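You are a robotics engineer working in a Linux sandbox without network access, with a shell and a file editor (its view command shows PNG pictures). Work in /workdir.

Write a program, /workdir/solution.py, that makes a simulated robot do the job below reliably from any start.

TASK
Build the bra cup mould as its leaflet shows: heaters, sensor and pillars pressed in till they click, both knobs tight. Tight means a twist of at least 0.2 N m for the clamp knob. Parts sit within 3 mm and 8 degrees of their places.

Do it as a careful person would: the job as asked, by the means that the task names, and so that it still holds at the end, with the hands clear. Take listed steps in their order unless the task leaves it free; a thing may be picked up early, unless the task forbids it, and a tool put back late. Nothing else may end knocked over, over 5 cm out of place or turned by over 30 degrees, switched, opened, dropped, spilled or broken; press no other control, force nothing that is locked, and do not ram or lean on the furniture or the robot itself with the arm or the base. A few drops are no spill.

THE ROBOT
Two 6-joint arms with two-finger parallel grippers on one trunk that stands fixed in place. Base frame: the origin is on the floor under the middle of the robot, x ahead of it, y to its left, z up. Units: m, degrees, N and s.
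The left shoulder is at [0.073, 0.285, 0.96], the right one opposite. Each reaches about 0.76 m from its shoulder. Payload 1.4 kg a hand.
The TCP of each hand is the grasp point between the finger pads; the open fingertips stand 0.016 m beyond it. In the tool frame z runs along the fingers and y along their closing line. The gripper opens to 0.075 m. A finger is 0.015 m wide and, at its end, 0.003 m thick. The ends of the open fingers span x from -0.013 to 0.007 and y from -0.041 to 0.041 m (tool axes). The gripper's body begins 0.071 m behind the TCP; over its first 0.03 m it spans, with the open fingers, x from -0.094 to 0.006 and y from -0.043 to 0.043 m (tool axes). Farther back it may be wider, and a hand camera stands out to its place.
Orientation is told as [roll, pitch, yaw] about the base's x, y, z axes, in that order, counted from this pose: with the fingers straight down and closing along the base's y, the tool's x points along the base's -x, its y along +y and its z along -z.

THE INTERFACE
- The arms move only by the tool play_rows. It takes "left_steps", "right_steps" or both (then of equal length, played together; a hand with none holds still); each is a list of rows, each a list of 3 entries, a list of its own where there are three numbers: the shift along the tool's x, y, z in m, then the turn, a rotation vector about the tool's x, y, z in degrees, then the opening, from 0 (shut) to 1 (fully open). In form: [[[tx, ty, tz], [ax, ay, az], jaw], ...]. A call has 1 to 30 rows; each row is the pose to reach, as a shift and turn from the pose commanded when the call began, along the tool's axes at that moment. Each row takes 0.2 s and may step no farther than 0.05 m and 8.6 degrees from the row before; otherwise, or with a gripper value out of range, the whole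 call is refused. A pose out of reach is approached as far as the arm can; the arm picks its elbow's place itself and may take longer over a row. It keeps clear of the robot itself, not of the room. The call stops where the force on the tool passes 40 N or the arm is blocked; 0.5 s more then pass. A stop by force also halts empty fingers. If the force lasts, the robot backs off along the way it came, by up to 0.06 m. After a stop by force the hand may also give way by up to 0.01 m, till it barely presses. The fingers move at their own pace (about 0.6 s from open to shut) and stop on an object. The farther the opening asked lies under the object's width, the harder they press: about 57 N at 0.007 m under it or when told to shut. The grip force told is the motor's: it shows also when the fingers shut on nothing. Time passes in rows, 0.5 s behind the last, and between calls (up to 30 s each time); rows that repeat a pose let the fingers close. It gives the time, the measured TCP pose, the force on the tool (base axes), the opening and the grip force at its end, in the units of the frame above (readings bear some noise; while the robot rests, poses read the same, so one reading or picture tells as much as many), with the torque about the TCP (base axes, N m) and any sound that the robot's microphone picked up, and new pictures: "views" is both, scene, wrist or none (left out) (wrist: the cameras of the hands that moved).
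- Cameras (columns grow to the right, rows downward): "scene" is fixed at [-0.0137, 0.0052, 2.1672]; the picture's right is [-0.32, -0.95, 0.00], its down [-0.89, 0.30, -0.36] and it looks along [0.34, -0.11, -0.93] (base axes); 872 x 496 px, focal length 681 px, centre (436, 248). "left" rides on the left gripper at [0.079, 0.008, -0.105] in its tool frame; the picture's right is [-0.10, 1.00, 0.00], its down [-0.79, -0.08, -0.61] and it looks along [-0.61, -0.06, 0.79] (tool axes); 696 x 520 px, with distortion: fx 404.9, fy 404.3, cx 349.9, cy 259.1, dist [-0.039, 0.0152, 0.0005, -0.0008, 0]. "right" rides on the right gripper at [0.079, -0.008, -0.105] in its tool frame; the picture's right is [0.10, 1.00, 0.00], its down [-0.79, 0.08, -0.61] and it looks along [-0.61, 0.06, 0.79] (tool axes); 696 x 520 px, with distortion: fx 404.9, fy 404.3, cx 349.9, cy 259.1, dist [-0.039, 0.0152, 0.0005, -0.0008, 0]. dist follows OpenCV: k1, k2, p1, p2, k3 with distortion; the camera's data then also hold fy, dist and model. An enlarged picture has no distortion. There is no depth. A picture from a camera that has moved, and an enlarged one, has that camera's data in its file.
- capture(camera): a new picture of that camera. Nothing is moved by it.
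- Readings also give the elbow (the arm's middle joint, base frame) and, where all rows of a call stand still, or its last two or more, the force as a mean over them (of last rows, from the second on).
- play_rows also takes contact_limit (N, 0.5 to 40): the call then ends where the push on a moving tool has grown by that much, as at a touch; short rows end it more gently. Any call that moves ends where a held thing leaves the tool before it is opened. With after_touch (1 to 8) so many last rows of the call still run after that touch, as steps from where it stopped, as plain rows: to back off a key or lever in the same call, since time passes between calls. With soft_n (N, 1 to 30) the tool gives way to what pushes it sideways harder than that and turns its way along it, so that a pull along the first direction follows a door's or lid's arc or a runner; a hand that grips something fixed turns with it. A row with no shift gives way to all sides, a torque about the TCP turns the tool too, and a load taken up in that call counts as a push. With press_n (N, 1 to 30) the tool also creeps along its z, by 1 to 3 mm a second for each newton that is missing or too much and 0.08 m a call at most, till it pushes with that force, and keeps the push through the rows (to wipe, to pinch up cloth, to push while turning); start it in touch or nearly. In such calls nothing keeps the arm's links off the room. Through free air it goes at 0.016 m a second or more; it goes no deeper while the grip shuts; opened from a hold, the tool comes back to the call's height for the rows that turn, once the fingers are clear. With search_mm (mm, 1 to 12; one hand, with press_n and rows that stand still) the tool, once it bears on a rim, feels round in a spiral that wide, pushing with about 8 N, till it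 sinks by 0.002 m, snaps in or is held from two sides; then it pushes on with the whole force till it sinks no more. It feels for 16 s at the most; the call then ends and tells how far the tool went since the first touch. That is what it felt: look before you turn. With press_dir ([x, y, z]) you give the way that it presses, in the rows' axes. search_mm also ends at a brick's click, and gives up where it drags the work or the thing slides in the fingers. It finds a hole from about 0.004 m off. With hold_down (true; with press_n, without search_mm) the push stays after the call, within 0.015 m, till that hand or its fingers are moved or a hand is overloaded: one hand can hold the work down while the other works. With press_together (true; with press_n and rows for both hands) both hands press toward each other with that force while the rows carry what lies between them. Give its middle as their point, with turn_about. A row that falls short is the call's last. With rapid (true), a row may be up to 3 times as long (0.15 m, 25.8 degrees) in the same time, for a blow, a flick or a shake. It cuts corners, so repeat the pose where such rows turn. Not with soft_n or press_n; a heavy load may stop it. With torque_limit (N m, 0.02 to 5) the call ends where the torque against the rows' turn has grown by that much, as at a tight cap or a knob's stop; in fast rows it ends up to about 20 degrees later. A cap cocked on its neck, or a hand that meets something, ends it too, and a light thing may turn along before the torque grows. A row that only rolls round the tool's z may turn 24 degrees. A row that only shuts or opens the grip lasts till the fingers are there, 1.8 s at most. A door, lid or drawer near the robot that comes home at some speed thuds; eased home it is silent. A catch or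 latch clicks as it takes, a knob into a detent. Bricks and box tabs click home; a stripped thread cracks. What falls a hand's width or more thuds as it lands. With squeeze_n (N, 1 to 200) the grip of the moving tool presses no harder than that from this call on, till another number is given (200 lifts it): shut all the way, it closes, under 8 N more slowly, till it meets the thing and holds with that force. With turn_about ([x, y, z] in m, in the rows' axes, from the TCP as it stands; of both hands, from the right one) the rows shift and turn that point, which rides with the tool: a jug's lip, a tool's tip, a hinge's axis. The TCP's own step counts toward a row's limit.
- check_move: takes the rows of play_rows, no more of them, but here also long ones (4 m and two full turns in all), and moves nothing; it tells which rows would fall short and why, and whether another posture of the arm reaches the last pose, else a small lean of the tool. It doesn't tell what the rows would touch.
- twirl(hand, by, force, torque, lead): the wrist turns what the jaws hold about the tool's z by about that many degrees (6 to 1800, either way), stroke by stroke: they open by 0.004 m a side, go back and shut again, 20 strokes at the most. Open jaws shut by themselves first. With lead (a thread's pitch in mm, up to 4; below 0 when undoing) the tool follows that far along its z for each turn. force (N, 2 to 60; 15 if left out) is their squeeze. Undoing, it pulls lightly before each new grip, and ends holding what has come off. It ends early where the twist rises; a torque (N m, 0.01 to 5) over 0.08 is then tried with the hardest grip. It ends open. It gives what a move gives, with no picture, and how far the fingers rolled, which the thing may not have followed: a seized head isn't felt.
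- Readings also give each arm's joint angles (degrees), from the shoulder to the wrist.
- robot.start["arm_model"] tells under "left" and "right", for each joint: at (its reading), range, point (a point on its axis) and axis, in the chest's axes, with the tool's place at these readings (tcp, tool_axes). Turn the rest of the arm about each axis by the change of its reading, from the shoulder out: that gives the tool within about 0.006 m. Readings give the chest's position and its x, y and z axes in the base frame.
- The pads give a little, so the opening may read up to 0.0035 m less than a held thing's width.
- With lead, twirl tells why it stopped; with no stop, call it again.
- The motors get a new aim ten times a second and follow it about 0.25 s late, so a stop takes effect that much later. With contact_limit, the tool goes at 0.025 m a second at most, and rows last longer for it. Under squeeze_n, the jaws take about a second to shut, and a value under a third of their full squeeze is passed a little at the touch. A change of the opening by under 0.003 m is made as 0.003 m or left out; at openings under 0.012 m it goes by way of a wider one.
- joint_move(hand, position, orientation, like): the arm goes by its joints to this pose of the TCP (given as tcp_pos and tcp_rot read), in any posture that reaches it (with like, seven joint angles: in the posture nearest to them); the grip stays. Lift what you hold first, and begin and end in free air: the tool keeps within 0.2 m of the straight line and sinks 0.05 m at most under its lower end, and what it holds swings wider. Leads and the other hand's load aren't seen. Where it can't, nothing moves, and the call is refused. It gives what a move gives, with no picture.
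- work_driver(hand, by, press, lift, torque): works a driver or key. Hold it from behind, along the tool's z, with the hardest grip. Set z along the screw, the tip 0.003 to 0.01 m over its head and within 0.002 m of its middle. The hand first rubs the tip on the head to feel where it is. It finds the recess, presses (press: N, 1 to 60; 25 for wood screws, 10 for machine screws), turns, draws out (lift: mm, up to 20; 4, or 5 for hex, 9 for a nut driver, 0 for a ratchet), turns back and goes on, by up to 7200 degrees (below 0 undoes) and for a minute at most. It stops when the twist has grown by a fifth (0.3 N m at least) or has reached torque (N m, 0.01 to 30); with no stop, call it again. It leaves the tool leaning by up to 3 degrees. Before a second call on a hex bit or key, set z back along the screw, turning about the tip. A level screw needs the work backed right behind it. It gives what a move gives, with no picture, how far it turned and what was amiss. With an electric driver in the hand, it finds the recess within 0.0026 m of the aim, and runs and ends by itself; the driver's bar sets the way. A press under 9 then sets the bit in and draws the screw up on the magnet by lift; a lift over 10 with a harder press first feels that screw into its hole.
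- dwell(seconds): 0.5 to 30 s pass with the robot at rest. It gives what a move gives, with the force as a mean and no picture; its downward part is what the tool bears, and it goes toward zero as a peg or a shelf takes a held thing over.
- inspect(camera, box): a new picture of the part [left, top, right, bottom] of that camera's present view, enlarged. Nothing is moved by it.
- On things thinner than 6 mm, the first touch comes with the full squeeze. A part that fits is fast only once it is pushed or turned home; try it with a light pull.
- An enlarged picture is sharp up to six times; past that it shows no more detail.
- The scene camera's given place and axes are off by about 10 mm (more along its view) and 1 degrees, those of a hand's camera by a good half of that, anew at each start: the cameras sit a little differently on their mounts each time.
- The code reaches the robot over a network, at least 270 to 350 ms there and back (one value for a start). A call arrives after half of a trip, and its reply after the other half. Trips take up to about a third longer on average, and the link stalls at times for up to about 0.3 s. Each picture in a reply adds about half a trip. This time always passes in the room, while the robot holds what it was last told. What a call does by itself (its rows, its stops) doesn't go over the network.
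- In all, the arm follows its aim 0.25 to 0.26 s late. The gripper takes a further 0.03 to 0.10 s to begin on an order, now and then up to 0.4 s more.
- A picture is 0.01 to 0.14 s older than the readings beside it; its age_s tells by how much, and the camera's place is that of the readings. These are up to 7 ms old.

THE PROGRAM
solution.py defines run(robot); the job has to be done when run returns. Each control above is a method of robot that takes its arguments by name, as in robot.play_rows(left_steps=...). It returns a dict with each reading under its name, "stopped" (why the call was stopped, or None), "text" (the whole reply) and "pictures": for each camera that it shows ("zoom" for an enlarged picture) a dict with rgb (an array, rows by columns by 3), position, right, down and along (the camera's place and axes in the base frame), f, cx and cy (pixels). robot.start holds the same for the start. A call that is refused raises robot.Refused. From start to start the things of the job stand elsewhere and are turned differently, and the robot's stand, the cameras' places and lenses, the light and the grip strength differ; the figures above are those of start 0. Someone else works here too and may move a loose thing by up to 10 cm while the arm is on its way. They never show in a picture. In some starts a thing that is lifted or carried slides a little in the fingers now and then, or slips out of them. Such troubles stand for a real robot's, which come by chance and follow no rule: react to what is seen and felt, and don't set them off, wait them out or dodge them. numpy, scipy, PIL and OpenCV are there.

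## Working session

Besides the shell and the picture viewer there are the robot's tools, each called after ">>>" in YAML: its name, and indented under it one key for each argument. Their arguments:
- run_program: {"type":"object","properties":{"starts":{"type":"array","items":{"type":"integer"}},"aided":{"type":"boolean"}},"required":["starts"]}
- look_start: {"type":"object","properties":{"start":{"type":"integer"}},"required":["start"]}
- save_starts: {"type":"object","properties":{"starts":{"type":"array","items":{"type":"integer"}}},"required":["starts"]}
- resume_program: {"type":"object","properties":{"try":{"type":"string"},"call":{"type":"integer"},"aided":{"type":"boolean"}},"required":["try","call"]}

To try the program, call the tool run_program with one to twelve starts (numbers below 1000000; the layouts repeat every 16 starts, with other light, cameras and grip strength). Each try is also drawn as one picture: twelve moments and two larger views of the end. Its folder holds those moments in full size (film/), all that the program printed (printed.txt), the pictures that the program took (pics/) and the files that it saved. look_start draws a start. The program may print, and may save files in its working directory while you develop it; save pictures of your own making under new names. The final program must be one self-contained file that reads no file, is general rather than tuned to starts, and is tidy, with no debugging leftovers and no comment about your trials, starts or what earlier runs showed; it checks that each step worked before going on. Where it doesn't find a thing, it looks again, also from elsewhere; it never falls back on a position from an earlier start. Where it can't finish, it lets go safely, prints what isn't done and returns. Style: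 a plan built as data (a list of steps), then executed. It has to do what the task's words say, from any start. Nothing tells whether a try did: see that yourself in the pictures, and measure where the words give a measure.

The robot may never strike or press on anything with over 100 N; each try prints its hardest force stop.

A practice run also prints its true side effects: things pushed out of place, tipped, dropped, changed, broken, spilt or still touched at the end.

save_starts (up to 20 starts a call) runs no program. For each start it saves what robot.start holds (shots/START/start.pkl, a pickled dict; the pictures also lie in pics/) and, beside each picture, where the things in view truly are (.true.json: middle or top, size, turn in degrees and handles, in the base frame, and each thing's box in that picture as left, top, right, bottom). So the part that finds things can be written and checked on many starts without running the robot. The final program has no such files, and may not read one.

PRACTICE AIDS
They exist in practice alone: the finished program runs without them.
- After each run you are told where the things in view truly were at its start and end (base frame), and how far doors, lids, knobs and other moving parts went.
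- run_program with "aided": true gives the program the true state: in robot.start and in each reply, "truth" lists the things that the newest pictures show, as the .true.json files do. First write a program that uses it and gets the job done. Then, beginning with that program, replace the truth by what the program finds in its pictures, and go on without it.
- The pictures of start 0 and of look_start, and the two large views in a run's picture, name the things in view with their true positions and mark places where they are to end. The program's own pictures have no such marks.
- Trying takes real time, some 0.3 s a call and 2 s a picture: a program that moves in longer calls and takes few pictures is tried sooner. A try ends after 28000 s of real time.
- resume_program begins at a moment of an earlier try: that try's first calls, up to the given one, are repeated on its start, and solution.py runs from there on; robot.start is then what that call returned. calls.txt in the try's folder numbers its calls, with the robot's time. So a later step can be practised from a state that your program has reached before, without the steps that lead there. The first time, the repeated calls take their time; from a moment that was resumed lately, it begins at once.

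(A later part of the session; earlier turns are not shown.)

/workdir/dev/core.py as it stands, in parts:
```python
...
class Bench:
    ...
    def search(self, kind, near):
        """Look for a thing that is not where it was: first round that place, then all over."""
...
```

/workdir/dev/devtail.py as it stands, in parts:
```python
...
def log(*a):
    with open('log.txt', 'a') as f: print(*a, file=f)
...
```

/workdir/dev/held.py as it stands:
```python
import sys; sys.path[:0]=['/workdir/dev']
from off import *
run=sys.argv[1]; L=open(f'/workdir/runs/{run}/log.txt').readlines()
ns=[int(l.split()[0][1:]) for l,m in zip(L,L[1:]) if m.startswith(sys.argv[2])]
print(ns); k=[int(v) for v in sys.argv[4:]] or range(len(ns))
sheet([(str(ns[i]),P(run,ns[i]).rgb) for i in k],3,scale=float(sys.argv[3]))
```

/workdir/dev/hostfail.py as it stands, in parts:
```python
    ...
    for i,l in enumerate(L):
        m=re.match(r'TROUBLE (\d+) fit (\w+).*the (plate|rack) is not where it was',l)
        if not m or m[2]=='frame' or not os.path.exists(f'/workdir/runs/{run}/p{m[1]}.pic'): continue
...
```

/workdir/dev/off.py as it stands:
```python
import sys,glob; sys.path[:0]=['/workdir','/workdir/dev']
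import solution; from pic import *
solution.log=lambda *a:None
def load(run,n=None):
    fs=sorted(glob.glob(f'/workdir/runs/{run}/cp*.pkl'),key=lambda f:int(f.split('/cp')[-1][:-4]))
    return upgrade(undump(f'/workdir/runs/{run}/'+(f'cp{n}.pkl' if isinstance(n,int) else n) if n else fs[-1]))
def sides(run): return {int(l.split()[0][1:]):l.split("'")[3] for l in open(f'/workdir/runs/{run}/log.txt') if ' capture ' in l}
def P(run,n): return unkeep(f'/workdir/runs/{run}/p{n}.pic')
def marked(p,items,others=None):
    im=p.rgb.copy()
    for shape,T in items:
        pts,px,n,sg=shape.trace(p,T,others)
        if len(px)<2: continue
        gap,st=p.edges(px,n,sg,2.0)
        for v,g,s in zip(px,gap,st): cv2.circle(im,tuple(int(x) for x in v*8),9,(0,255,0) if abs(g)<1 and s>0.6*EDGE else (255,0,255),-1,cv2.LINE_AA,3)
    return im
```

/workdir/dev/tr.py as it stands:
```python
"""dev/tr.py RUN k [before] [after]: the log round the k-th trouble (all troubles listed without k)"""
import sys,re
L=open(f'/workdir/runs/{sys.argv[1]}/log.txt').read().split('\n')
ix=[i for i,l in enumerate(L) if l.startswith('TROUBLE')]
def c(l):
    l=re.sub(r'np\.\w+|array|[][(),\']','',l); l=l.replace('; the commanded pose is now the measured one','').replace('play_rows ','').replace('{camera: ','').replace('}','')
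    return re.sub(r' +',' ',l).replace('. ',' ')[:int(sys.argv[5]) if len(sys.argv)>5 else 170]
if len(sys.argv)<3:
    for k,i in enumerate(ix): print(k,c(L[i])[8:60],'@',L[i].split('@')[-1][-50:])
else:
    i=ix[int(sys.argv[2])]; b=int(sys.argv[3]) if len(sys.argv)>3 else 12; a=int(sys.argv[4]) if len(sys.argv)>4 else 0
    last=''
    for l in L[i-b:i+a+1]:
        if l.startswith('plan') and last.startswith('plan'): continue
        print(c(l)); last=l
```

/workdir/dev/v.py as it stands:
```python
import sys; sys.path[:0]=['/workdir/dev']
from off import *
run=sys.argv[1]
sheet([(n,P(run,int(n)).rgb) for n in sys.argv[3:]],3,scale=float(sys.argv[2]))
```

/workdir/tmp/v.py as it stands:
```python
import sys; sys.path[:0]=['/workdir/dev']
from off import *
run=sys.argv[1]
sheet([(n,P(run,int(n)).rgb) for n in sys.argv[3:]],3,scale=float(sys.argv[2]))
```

```bash
cd /workdir; cat > dev/pk.py <<'E'
"""pecks between two call numbers, compactly"""
import sys,re
n=0;o=[]
for l in open(f'/workdir/runs/{sys.argv[1]}/log.txt'):
    if l.startswith('   #'): n=int(l.split()[0][1:]); F=re.search(r'F\[(.*?)\]',l); F=F and F[1].replace(', ',' '); continue
    if int(sys.argv[2])<=n<=int(sys.argv[3]):
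        v=re.findall(r'-?\d+\.?\d*',l)
        if l.startswith('peck'): o.append(f'{v[0]}:({v[1]},{v[2]},{v[3]})'+(f'F[{F}]' if len(sys.argv)>4 else ''))
        elif l.startswith(('held','host')): o.append('\n#'+str(n)+' '+l[:4]+' '+' '.join(v)+' ')
print(' '.join(o))
E
python3 dev/pk.py 046_start1 196 225 F; python3 dev/tr.py 046_start1 4 14 10;  python3 dev/pk.py 046_start1 370 458; python3 dev/pk.py 046_start4 250 338;  python3 dev/tr.py 046_start4 10 12 0; python3 dev/v.py 046_start1 0.68 201 223 375 400 ; cp tmp/m.png tmp/m1.png; python3 dev/held.py 046_start4 'held heater' 0.68 7 8 9 10
```

```text
#201 held 0.69 128 0.1 0.3 -0.9 -0.2 1.7 0.3  
#201 host 0.93 421 -1. 0.1 -2.4 0.2 0.1 0.1  0:(-0.1,-0.7,1.3)F[-1.2 1.8 5.0] 1:(1.1,1.,0.3)F[-2.4 1.3 5.2] 2:(-0.9,-0.7,-0.3)F[-3.1 2.0 6.3] 3:(-0.1,-1.1,-0.)F[-2.6 1.9 5.1] 4:(-1.7,-0.2,-0.2)F[-2.0 1.3 5.1] 5:(1.5,-3.1,-4.6)F[0.3 0.2 2.7] 
#223 held 0.4 131 0.4 -0.4 0. 0.1 0.3 -0.1 
 #211 t610.8 l n3 p0.5976 0.0837 0.7963 F1.3 0.4 -0.9 w0.0146 g53.0 
 #212 t611.9 l n1 p0.5978 0.0836 0.7965 F0.5 -0.1 -0.9 w0.0146 g53.0 
 #213 t613.6 l n4 p0.5996 0.0837 0.7927 F-2.6 1.9 5.1 w0.0146 g53.0 
peck 3 -0.1 -1.1 -0 drift 0.1 -0.1
 #214 t615.1 l n3 p0.5996 0.0836 0.799 F2.4 -0.3 -0.5 w0.0146 g53.1 
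 #215 t616.2 l n1 p0.5993 0.0849 0.8001 F0.8 -0.8 0.3 w0.0146 g53.0 
 #216 t617.9 l n4 p0.5969 0.0824 0.7924 F-2.0 1.3 5.1 w0.0146 g53.3 
peck 4 -1.7 -0.2 -0.2 drift -0.1 -0.3
 #217 t619.5 l n3 p0.5968 0.0841 0.7968 F0.6 -0.8 -1.5 w0.0146 g53.0 
 #218 t620.5 l n1 p0.598 0.0833 0.7979 F-0.3 -1.2 -0.9 w0.0146 g53.8 
 #219 t622.3 l n4 p0.6012 0.0823 0.7884 F0.3 0.2 2.7 w0.0146 g53.2 
peck 5 1.5 -3.1 -4.6 drift -0.3 -0.4
 #220 t624.3 l n3 p0.6017 0.0838 0.7848 F0.2 0.3 0.4 w0.0146 g53.0 stopped in row 3 left hand: the arm was blocked
 #221 t625.8 l n3 p0.6003 0.0862 0.7884 F11.6 -5.4 -11.7 w0.0146 g53.2 
TROUBLE 221 fit heater 1 of 4 : the left arm was stopped: stopped in row 3 left hand: the arm was blocked @ fit_part>move>carry>put>insert>push>follow>send
 #222 t627.0 r n1 p0.2619 -0.2926 1.0855 F-0.8 0.9 -0.8 w0.0325 g0.0 
 #223 capture left
held heater 0.4 131 0.4 -0.4 0 0.1 0.3 -0.1
 #224 t629.0 joint_move l n0 p0.6 0.086 0.7861 F1.7 -0.5 -2.5 w0.0146 g52.9 
 #225 t632.0 l n15 p0.5329 0.0823 0.8188 F1.5 -0.5 -1.8 w0.0 g38.2 stopped in row 11 left hand: the held thing left the tool
TROUBLE 225 fit heater 1 of 4 : the left arm was stopped: stopped in row 11 left hand: the held thing left the tool @ recover>free_hands>set_down>put>bring>travel>steer>f
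 #226 t633.2 r n1 p0.2619 -0.2926 1.0856 F0.1 -0.3 1.1 w0.0325 g0.1 
 #227 t634.5 l n1 p0.5326 0.0832 0.8182 F2.4 -2.5 -0.8 w0.0 g38.0 
 #228 t635.9 joint_move l n0 p0.5324 0.0831 0.8175 F0.7 0.5 -0.6 w0.0 g37.8 
 #229 t640.0 l n16 p0.4053 0.1258 0.9452 F1.1 -1.2 -0.4 w0.0748 g0.1 

#375 held 0.95 19 1.3 -0.1 0.9 0. -0. -0.  
#375 host 0.87 363 0.5 0.6 1. -0.1 -0.1 -0.2  0:(-11.1,-3.7,11.6) 1:(-10.7,-3.5,8.8) 2:(-10.9,-3.9,8.3) 3:(-10.8,-4.2,8.1) 4:(-11.,-4.4,7.8) 5:(-10.7,-4.4,7.8) 6:(-10.5,-4.9,8.1) 
#399 held 0.94 17 0. 0. 0. 0. 0. 0.  
#399 host 0.87 351 -0.7 -0.1 -0.5 -0. 0.2 0.1  7:(-9.5,-5.1,9.) 8:(-9.3,-6.3,8.3) 9:(-9.,-6.1,8.6) 10:(-9.2,-6.5,8.4) 11:(-8.8,-6.9,8.8) 12:(-8.9,-6.7,8.) 13:(-8.9,-6.6,8.5) 14:(-8.4,-6.9,8.5) 
#426 held 0.89 17 0. -0. 0. 0. 0. 0.  
#426 host 0.87 346 0.3 0.3 -0.3 0.1 -0.1 -0.  15:(-10.2,-3.4,8.7) 16:(-10.3,-4.2,8.9) 17:(-10.1,-4.6,8.5) 18:(-9.3,-5.5,9.2) 19:(-9.6,-5.8,8.6) 20:(-9.2,-6.3,8.7) 21:(-9.6,-6.7,8.4) 22:(-9.1,-6.5,8.4) 
#453 held 1.0 17 0. -0. 0. 0. 0. 0.  
#453 host 0.84 351 -0.3 -0.3 0.3 -0.2 0.2 -0.  23:(-9.2,-5.8,8.6)

#255 held 1.0 22 2.5 -0.1 1.7 0. -0. 0.  
#255 host 0.74 437 -0.6 -1.4 -0.2 -0.1 0. 0.2  0:(1.4,1.2,-0.6) 1:(2.8,-3.4,0.2) 2:(-1.2,-0.8,-0.2) 3:(0.5,-1.6,0.4) 4:(-0.2,1.3,0.3) 5:(1.1,0.3,-1.) 6:(0.2,-0.5,-0.3) 
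#279 held 1.0 18 0.4 -0.1 0.2 0. 0. -0.  
#279 host 0.79 414 -1.1 -0.8 -1. -0.1 0.1 -0.1  7:(-0.2,0.5,-0.2) 8:(2.2,-3.7,0.6) 9:(-1.6,0.2,-0.5) 10:(0.1,-1.,-0.) 11:(1.1,-0.9,0.1) 12:(-1.9,0.3,-0.) 13:(1.4,-1.1,-0.3) 14:(-2.1,2.,0.1) 
#306 held 1.0 18 0.4 -0.1 0.3 0. 0. -0.  
#306 host 0.79 409 0.1 -0.8 0.9 -0.1 -0.1 -0.1  15:(-3.,-1.8,-0.2) 16:(1.8,-1.5,0.1) 17:(-2.9,0.5,0.5) 18:(-0.7,-2.2,-0.7) 19:(1.3,2.5,-0.6) 20:(-3.3,2.5,0.1) 21:(2.9,-1.7,-0.5) 22:(-1.3,2.,0.4) 
#333 held 1.0 18 0.4 0. 0.3 0. 0. 0.  
#333 host 0.79 411 -0.1 0.4 -0.2 -0. -0.1 0.1  23:(-1.1,-0.8,-0.6)
 #488 t1109.0 r n7 p0.644 -0.3809 0.8541 F-0.7 1.6 -1.1 w0.011 g59.3 
 #489 t1113.9 r n20 p0.6744 0.0281 0.9743 F-6.3 -3.0 -2.4 w0.011 g58.9 
 #490 t1116.3 r n8 p0.6336 0.0958 0.8538 F-3.2 -2.8 -1.1 w0.011 g58.7 
 #491 capture right
held pillar 0.7 79 -0.5 -0.2 0.4 0.2 -0.5 -0.3
host plate 1.0 44 1.1 -1.7 0.8 -0.1 0 0.4
 #492 t1118.1 r n2 p0.6438 0.081 0.8512 F-1.5 -1.0 0.1 w0.011 g58.9 
 #493 t1119.2 r n1 p0.6418 0.0828 0.8445 F0.0 -0.2 1.1 w0.011 g58.6 
 #494 t1120.9 r n4 p0.6402 0.0837 0.8263 F-0.6 -1.4 1.5 w0.011 g59.3 
peck 0 -1.7 4.4 -5 drift 0 0.
 #495 t1122.9 r n3 p0.6431 0.0817 0.8177 F2.2 1.0 -0.8 w0.011 g59.4 stopped in row 3 right hand: the arm was blocked
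 #496 t1124.4 r n3 p0.641 0.0822 0.8486 F0.3 -0.6 -1.9 w0.0108 g59.0 
TROUBLE 496 fit pillar 1 of 4 : the right arm was stopped: stopped in row 3 right hand: the arm was blocked @ fit_part>move>carry>put>insert>push>follow>send
[138, 155, 157, 160, 177, 204, 227, 255, 279, 306, 333, 340, 343, 362]Traceback (most recent call last):
  File "/workdir/dev/v.py", line 4, in <module>
    sheet([(n,P(run,int(n)).rgb) for n in sys.argv[3:]],3,scale=float(sys.argv[2]))
              ~^^^^^^^^^^^^
  File "/workdir/dev/off.py", line 8, in P
    def P(run,n): return unkeep(f'/workdir/runs/{run}/p{n}.pic')
                         ~~~~~~^^^^^^^^^^^^^^^^^^^^^^^^^^^^^^^^^
  File "/workdir/solution.py", line 2440, in unkeep
    j, f, c, place, screen = undump(name)
                             ~~~~~~^^^^^^
  File "/workdir/solution.py", line 2434, in undump
    return U(open(name, 'rb')).load()
             ~~~~^^^^^^^^^^^^
FileNotFoundError: [Errno 2] No such file or directory: '/workdir/runs/046_start1/p400.pic'
```

View /workdir/tmp/m.png

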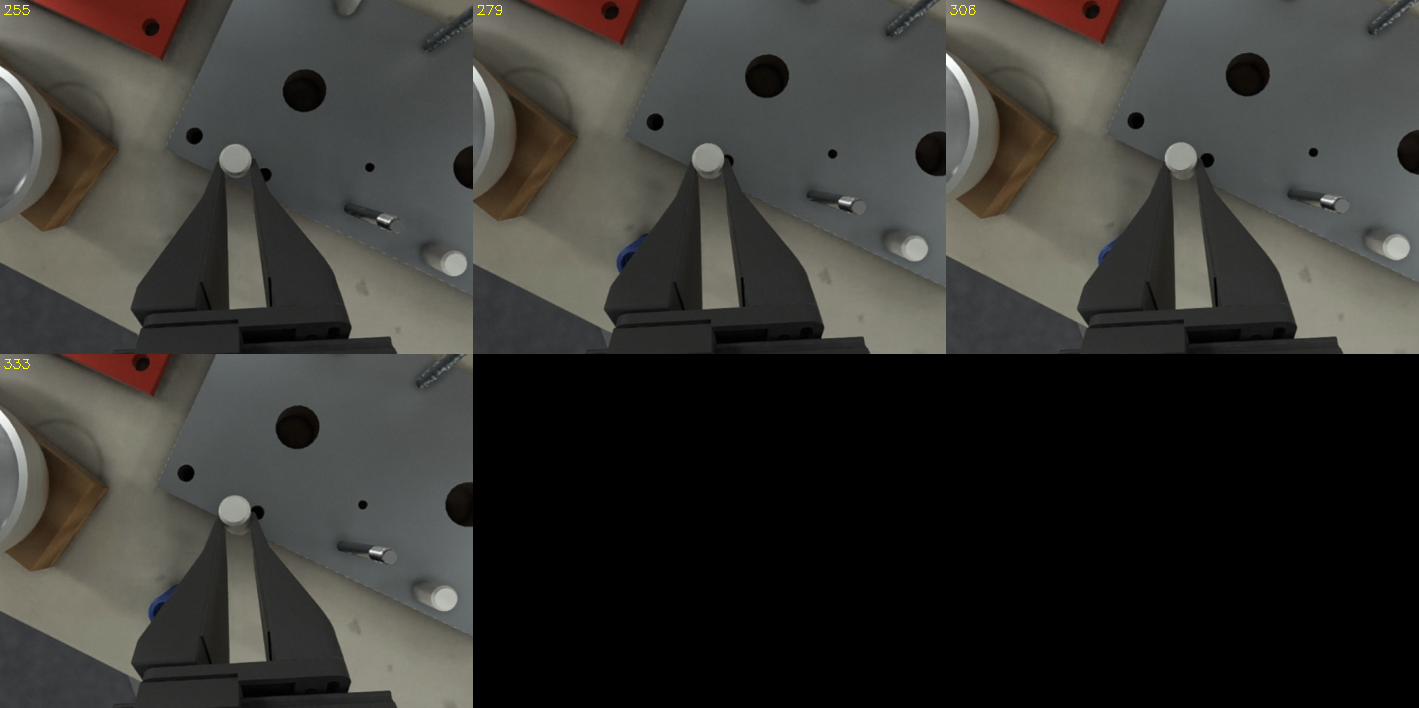

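```bash
cd /workdir; for s in 2 5; do echo "=== $s"; python3 dev/sum.py 046_start$s 0 1400 | sed 's/ | sits spring [0-9. ]*//g; s/ | locate plate[-0-9. ]*/ L/g; s/is not where it was/gone/g'; done
```

```text
=== 2

#172 heater r tilt32 H0.9 h0.65 pecks 0 put1.6 
#191 heater r tilt40 H0.65 h0.77 pecks 6 H0.63 h0.8 pecks 14 H0.62 h0.79 pecks 22 H0.62 h0.82 pecks 23 !!278 the heater does not find its seat  H0.62 H0.65 h0.69 pecks 6 H0.63 h0.68 pecks 14 H0.61 h0.71 pecks 16 put0.6 
#352 heater r tilt40 H0.66 h0.8 pecks 4 p12 p18 p23 p27 put-6.8 snap
#389 heater r tilt0 H0.71 put0.0 
#406 heater r tilt32 H0.75 h0.73(3mm) pecks 0 p12 p18 p23 put0.6 snap
#430 heater r tilt0 H0.63 put1.0 
#448 heater r tilt34 H0.74 h0.83(4mm) pecks 0 p12 p18 p23 put1.5 snap
#475 heater r tilt0 H0.76 put-0.5 
#492 heater r tilt53 H1.0 h0.84 pecks 0 p12 p18 p23 put-0.1 snap
#514 sensor r tilt34 H0.38 h0.69 pecks 0 p12 p18 p23 put-1.3 snap
#539 pillar r tilt50 H0.77(4mm,3d) h0.0 !!543 the plate gone  H0.83 H0.72 h0.66 pecks 0 put1.8  L
#567 pillar r tilt50 H0.69 h0.92 pecks 0 p12 p18 p23 p27 put-2.6  | sits pillar 0.61 95 0.1 -0.1 0.3 0 p16 p24 | pressed pillar True -0.8 6.1 -22.7
#612 pillar r tilt40 H0.68 h0.73 pecks 0 p12 p18 p23 p27 put0.8  | sits pillar 0.67 103 -0.1 0.5 -0.1 p16 p24 | pressed pillar True -59.8 -4.1 -68
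#649 pillar r tilt50 H0.88 h0.68 pecks 0 p12 p18 p23 put-1.0 snap
#671 pillar r tilt50 H0.7 h0.67 pecks 1 p12 p18 p23 p27 put-0.8 snap
#698 die r tilt13 H0.92(3mm,7d) h0.79 pecks 0 put-2.8  | sits die 0.93 184 -0.2 -0. -1.2 0.
#719 die r tilt47 H0.9(8mm,10d) h0.46 pecks 0 put-0.1  | sits die 0.99 183 -0.2 -0.7 -1.4 0
#744 spring l tilt50 H0.48 h0.52(4mm) pecks 6 H0.43 h0.52 pecks 14 H0.43 h0.52 pecks 18 put1.1 
#828 spring r tilt40 H0.62 h0.82(4mm) pecks 0 put5.0 | sits spring 12 1.0
#853 spring r tilt15 H0.95 h0.74 !!859 an not be brought to its place as it is held  H0.91 H0.92 put1.1 
#877 spring r tilt30 H0.72 h0.67 pecks 6 H0.71 h0.62 pecks 13 put3.3 
#940 spring r tilt15 !!943 (right hand): the held thing left the tool;  
#957 spring r tilt25 H0.62 put-1.7 
#975 spring r tilt0 H0.69 put1.3 
#994 spring r tilt0 H0.51 put0.1  !!1007 the spring gone  !!1078 the spring gone  !!1088 the spring gone  !!1097 the spring gone 
#1183 knob r tilt0 H0.71(0mm,4d) put0.5 
#1205 frame l tilt50 H0.79(3mm,0d) put5.9 
#1227 frame r tilt30 H0.76 h0.0 !!1232 the plate gone  H0.76 H0.8 put0.8  L| locate plate 0.71 921 0.2 0.4 2.1 
#1255 frame r tilt30 H0.77 h0.0 !!1260 the plate gone  H0.77 H0.86 put0.4  L
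#1282 frame r tilt30 H0.79 h0.0 !!1287 the plate gone  H0.8 H0.79 put0.7  L
#1307 frame r tilt30 H0.79 h0.0 !!1312 the plate gone  H0.77 H0.87 put0.9 
=== 5

#138 heater r tilt53 H1.0 h0.8 pecks 6 H1.0 h0.85 pecks 7 p12 p18 put-1.7 snap
#186 heater r tilt0 H0.67 put1.7 
#206 heater r tilt53 H1.0 h0.9 pecks 0 p12 p18 p23 p27 put4.2  | sits heater 0.98 49 -0.4 -0.4 6. 0 p16 p24 p30 | pressed heater True 2.7 -0.9 -1.6 
#245 heater r tilt0 H0.85 put1.4 
#261 heater r tilt32 H0.68 h0.79 pecks 0 p12 p18 p23 put0.0 snap
#285 heater r tilt25 H0.61 put0.5 
#303 heater r tilt45 H1.0 h0.82 pecks 0 p12 p18 p23 put-1.0 snap
#327 sensor r tilt0 H0.75 put-0.2 
#344 sensor r tilt34 H0.42 h0.75(3mm) pecks 0 p12 put-1.2 snap
#369 pillar r tilt15 H0.65 h0.85 pecks 2 put-2.7 snap
#394 pillar r tilt15 H0.48 h0.81 pecks 0 put-1.1 snap
#413 pillar r tilt15 H0.74(10mm,6d) h0.74 pecks 6 H0.65 h0.77 pecks 14 H0.68 h0.76 pecks 22 H0.71 h0.74 pecks 23 !!502 the pillar does not find its seat  H0.71 H0.66 h0.77 pecks 0 put11.1  !!517 the pillar gone  !!525 the pillar gone 
#550 pillar r tilt15 H0.87 h0.87 pecks 6 H0.52 h0.88 pecks 14 H0.52 h0.88 pecks 22 H0.52 h0.92 pecks 23 !!640 the pillar does not find its seat  H0.52 H0.54 h0.71 pecks 6 H1.0(6mm,0d) h0.71 pecks 7 put1.9 
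#687 pillar r tilt0 H0.78 h0.75 pecks 2 put-1.3 snap
#715 frame l tilt34 H0.79 put10.2  !!729 the pillar gone  !!739 the pillar gone  !!747 the pillar gone  !!757 the pillar gone  !!768 the pillar gone 
#779 die r tilt4 H0.92(4mm,5d) h0.74 pecks 0 put-2.8  | sits die 0.95 187 -0.4 -0.5 -1.4 0 !!796 the right arm finds no free way  !!797 the right arm was stopped: out of reach  !!798 the right arm was stopped: out of reach  !!799 the right arm was stopped: out of reach  !!800 the right arm was stopped: out of reach 
#810 spring r tilt30 H0.63 h0.69 pecks 0 put1.7 
#832 spring r tilt0 H1.0 h0.8 pecks 0 put-0.6 
#852 spring r tilt40 H0.47 h0.54 pecks 0 put3.0 !!869 the spring gone 
#881 spring r tilt0 H0.72 h0.69 pecks 0 put1.8 | sits spring 12 0.0| sits spring 12 0.0 !!902 the spring is not in its seat 
#976 spring r tilt25 H0.68 put-0.0 
#999 spring r tilt0 H0.69(6mm,0d) H0.69 put3.6  !!1015 the spring gone  !!1021 the spring gone  !!1047 the spring gone  !!1060 the frame gone 
#1073 frame l tilt33 H0.86 put11.1  !!1088 the frame gone 
#1098 frame l tilt40 !!1100 the left arm finds no free way  H0.78 H0.78 put10.6 
#1125 frame l tilt20 H0.84 put11.4 
#1143 frame l tilt30 H0.74 put11.3 
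#1161 frame l tilt46 !!1165 the left arm was stopped: out of reach  H0.88 H0.91 put2.1 
#1186 frame r tilt0 H0.58 h0.0 !!1191 the plate gone  H0.51 H0.59 put1.3  L
#1213 knob r tilt10 H0.89 h0.56 pecks 0 put-0.2  | sits knob 0.89 129 2.3 1. -1.3 1.7
```

```bash
cd /workdir; for s in 0 13 6; do echo "=== $s"; python3 dev/sum.py 046_start$s 0 $([ $s = 0 ] && echo 1400 || echo 640) | sed 's/ | sits spring [0-9. ]*//g; s/ | locate plate[-0-9. ]*/ L/g; s/is not where it was/gone/g'; done;  python3 dev/sum.py 046_start4 1160 1400
```

```text
=== 0
 | stray heater 737. -446. 748.  | drag -32. 0. 0. gap 13.1 swept 0 h0.68 h0.71
#237 pillar r tilt15 | locate rack 0.68 548 -2.8 3. -0.6  | locate rack 0.55 513 -3.3 2. -0. 0 | locate rack 0.7 327 -2.6 2.4 -0.1 
#256 heater r tilt51 put1.5  | stray sensor 701. -469. 746.  !!272 the sensor gone  | stray sensor 702. -471. 746.  !!281 the sensor gone 
#295 heater r tilt53 H1.0 h0.9 pecks 1 p12 p18 p23 put1.0 snap
#323 heater r tilt45 H1.0 h0.67 pecks 0 put-0.8 
#343 heater r tilt0 H0.82(3mm,1d) h0.99 pecks 1 p12 p18 p23 p27 put1.7 snap
#369 heater r tilt32 H0.82 h0.84 pecks 0 p12 p18 p23 p27 put4.6  | sits heater 0.54 81 0.1 -0.4 2.6 0 p16 p24 p30 p36 | pressed heater True -0.3 -0.4 -0.3 !!404 the heater gone  !!496 the heater gone  !!505 the heater gone  !!590 the heater gone  !!672 the heater gone 
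#761 sensor r tilt51 put1.1  !!776 the sensor gone 
#789 sensor r tilt53 H1.0 h0.65 pecks 0 p12 put-2.2 snap
#812 pillar r tilt15 H0.97 h0.77 pecks 0 put-3.7 snap
#831 pillar r tilt16 H0.67(3mm,1d) h0.8 pecks 0 put-1.3 snap
#850 pillar r tilt15 H0.83 h0.76 pecks 0 p12 p18 p23 p27 put-1.7 snap
#873 pillar r tilt15 H0.77(9mm,21d) h0.77 H0.5 h0.74 pecks 6 H0.62 h0.72 pecks 14 H0.68 h0.71 pecks 22 H0.69 h0.74 pecks 23 !!966 the pillar does not find its seat  H0.68 H0.58 h0.72 pecks 6 H0.7 h0.85 pecks 14 H0.65 h0.85 pecks 22 H0.63 h0.86 pecks 23 put12.2  !!1059 the pillar gone  !!1063 the rack can not be shifted out of the way  !!1065 the rack can not be shifted out of the way  !!1067 the rack can not be shifted out of the way  !!1072 the die gone 
#1084 die l tilt18 H0.79(5mm,7d) h0.85 !!1089 an not be brought to its place as it is held  H0.78 H0.82 put-0.1 
#1108 die l tilt23 H0.81(4mm,9d) h0.83 pecks 1 put-2.5  | sits die 0.99 208 -0.4 0.3 -1.7 0.
#1136 die r tilt27 H0.42(5mm,5d) h0.84 pecks 0 put-3.8  | sits die 0.39 195 0.8 -1.6 -0.8 2. | sits die 0.6 192 -2. -2.1 -2.5 4.0
#1160 spring r tilt30 H0.71 h0.81 pecks 3 put-0.1 
#1189 spring r tilt15 H0.46 h0.68 pecks 1 put2.8 
#1216 spring r tilt15 H0.82 h0.83 pecks 0 put1.7 
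#1238 spring r tilt30
=== 13

#139 heater r tilt0 H0.71 put0.9  !!155 the heater gone 
#168 heater r tilt53 H1.0 h0.91 pecks 2 p12 p18 p23 p27 put1.5  | sits heater 0.96 49 -0.7 -0. 5.3 1 p16 p24 p30 | pressed heater True -0.2 2. -0.3 -
#216 heater r tilt25 H0.88 put0.7 
#233 heater r tilt34 H0.89 h0.83 pecks 2 p12 p18 p23 p27 put0.0 snap
#270 heater r tilt25 H0.55 put0.5 
#289 heater r tilt32 H0.76 h0.8 pecks 0 p12 p18 p23 p27 put3.7  | sits heater 0.49 76 0. 0. 2.5 0.4 | sits heater 0.99 75 -0.3 -0.1 4.7  p16 p24 p30 | pressed heater True 0.8 0.3 -1.4 1
#335 heater r tilt0 H0.7 put1.8 
#350 heater r tilt53 H1.0 h0.81 pecks 0 p12 p18 p23 put-1.7 snap
#375 sensor r tilt32 put0.9 
#394 sensor r tilt53 H1.0 h0.77 pecks 0 p12 p18 p23 put-1.4 snap
#419 pillar r tilt15 H0.97 h0.87 pecks 6 H0.6 h0.88 pecks 14 H0.68(5mm,0d) h0.88 pecks 17 p12 p18 p23 p27 put-4.2 snap
#500 pillar r tilt0 H0.86 h0.82(4mm) pecks 1 put-2.9 snap
#527 pillar r tilt0 H0.89 h0.91 pecks 0 p12 p18 p23 p27 put-1.3 snap
#550 pillar r tilt0 !!552 (right hand): the held thing left the tool;   !!557 no grasp takes a pillar to its place  !!559 no grasp takes a pillar to its place  !!561 no grasp takes a pillar to its place  !!563 no grasp takes a pillar to its place 
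#572 die r tilt10 H0.93(5mm,15d) h0.76 pecks 0 put-1.7  | sits die 0.97 186 -0.5 -0.4 -1.6 0
#594 die l tilt13 H0.84(8mm,8d) h0.8 !!600 an not be brought to its place as it is held  H0.78 H0.79 put-0.4 
#620 die l tilt22 H0.77(6mm,7d) h0.82(3mm) H0.76 h0.71 pecks 0 put-1.7  | sits die 1.0 192 -0.3 0.2 0.6 0.1
=== 6

#178 heater l tilt25 H0.72 put-0.5 
#195 heater l tilt53 H1.0 h0.93 pecks 0 p12 p18 put1.0 snap
#221 heater r tilt0 H0.83 put0.4 
#237 heater r tilt34 H0.68 h0.82 pecks 0 p12 p18 p23 put0.1 snap
#264 heater l tilt0 H0.64 put0.0 
#279 heater l tilt45 H1.0 h0.83 pecks 0 p12 p18 p23 p27 put1.1 snap
#306 heater r tilt31 put0.7 
#320 heater r tilt53 H1.0 h0.82 pecks 0 p12 p18 p23 p27 put1.0 snap
#345 sensor r tilt16 put2.1 
#360 sensor r tilt53 H1.0 h0.81 pecks 6 H1.0 h0.81 pecks 10 p12 p18 p23 put-1.7 snap
#419 pillar r tilt30 H0.8 h0.96 pecks 1 p12 p18 put-3.9 snap
#444 pillar r tilt15 H0.78 h0.77 pecks 0 p12 p18 p23 p27 put-2.9 snap
#467 pillar r tilt0 H0.85 h0.84 pecks 0 put-2.6 snap
#486 pillar r tilt0 H0.98 h0.82 pecks 0 p12 p18 p23 put-3.9 snap
#510 die l tilt10 H0.92(4mm,5d) h0.8 pecks 0 put-2.8  | sits die 0.95 181 -0.3 0.4 -1.8 0.
#531 die l tilt19 H0.91(20mm,18d) h0.66 H0.88 h0.61 pecks 0 put-0.9  | sits die 0.99 181 -0.1 0.2 -0.7 0.
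#556 spring l tilt15 H1.0(5mm,0d) h0.54 pecks 0 put2.1 
#582 spring r tilt15 H0.97 h0.72 pecks 0 put-0.4 
#604 spring r tilt15 H0.58 h0.57 pecks 0 put1.2 
#625 spring r tilt0 H0.78 h0.68 pecks 0 put3.6 
 | sits spring 12 0.038840745 h0.7 | sits spring 12 0.0 h0.78 | sits spring 12 0.0 !!1166 the spring is not in its seat 
#1179 frame l tilt50 H0.89 h0.75(3mm) pecks 0 put2.7  | sits frame 0.83 383 -1.2 0.3 -0.6 
#1203 knob r tilt47 H0.71 h0.61 pecks 6 H0.69 h0.62 pecks 14 H0.69 h0.64 pecks 22 H0.71 h0.65 pecks 23 !!1291 the knob does not find its seat  H0.74 H0.74 put0.4 
#1309 knob r tilt47
```

```bash
cd /workdir; wc -l dev/src/*.py; ls dev runs | head -150
```

```text
    24 dev/src/00_head.py
   130 dev/src/10_geometry.py
   315 dev/src/20_picture.py
   262 dev/src/30_arm.py
   181 dev/src/40_models.py
   140 dev/src/45_finding.py
   116 dev/src/50_motion.py
   353 dev/src/60_bench.py
   194 dev/src/70_planning.py
   305 dev/src/80_handling.py
   116 dev/src/82_room.py
    73 dev/src/85_knobs.py
   160 dev/src/90_plan.py
  2369 total
dev:
__pycache__
build.py
calib.py
core.py
crop.py
data.py
det1.py
det2.py
det3.py
det3.sh
devtail.py
dims.py
dry.py
ed.py
exp1.py
exp10.py
exp11.py
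exp12.py
exp13.py
exp14.py
exp15.py
exp16.py
exp17.py
exp18.py
exp19.py
exp2.py
exp20.py
exp3.py
exp4.py
exp5.py
exp6.py
exp7.py
exp8.py
exp9.py
exp_survey.py
explib.py
feas.py
gone.py
held.py
hostfail.py
kin.py
lab.py
layouts.py
lg.sh
mont.py
off.py
ov.py
pic.py
pk.py
sim.py
src
sum.py
top.py
tr.py
v.py
vis0.py
world.py
x.sh

runs:
002_start0
003_start13
004_start13
005_start13
006_start11
007_start13
007_start29
007_start45
008_start13
008_start29
008_start45
009_start0
009_start1
009_start2
009_start3
009_start4
009_start5
009_start6
009_start7
010_start10
010_start11
010_start12
010_start13
010_start14
010_start15
010_start8
010_start9
011_start13
012_start13
013_start13
014_start13
015_start13
016_start13
017_start0
017_start1
017_start2
017_start3
017_start4
017_start5
017_start6
017_start7
018_start0
018_start10
018_start11
018_start12
018_start13
018_start14
018_start15
018_start3
018_start5
018_start6
018_start8
018_start9
019_start5
020_start5
020_start9
021_start0
021_start1
021_start2
021_start3
021_start4
021_start5
021_start6
021_start7
022_start9
023_start9
024_start9
025_start0
025_start1
025_start4
025_start5
025_start7
025_start8
025_start9
026_start9
027_start6
028_start6
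029_start6
030_start6
031_start6
032_start6
033_start6
034_start6
035_start6
036_start6
037_start6
038_start6
039_start6
040_start6
```

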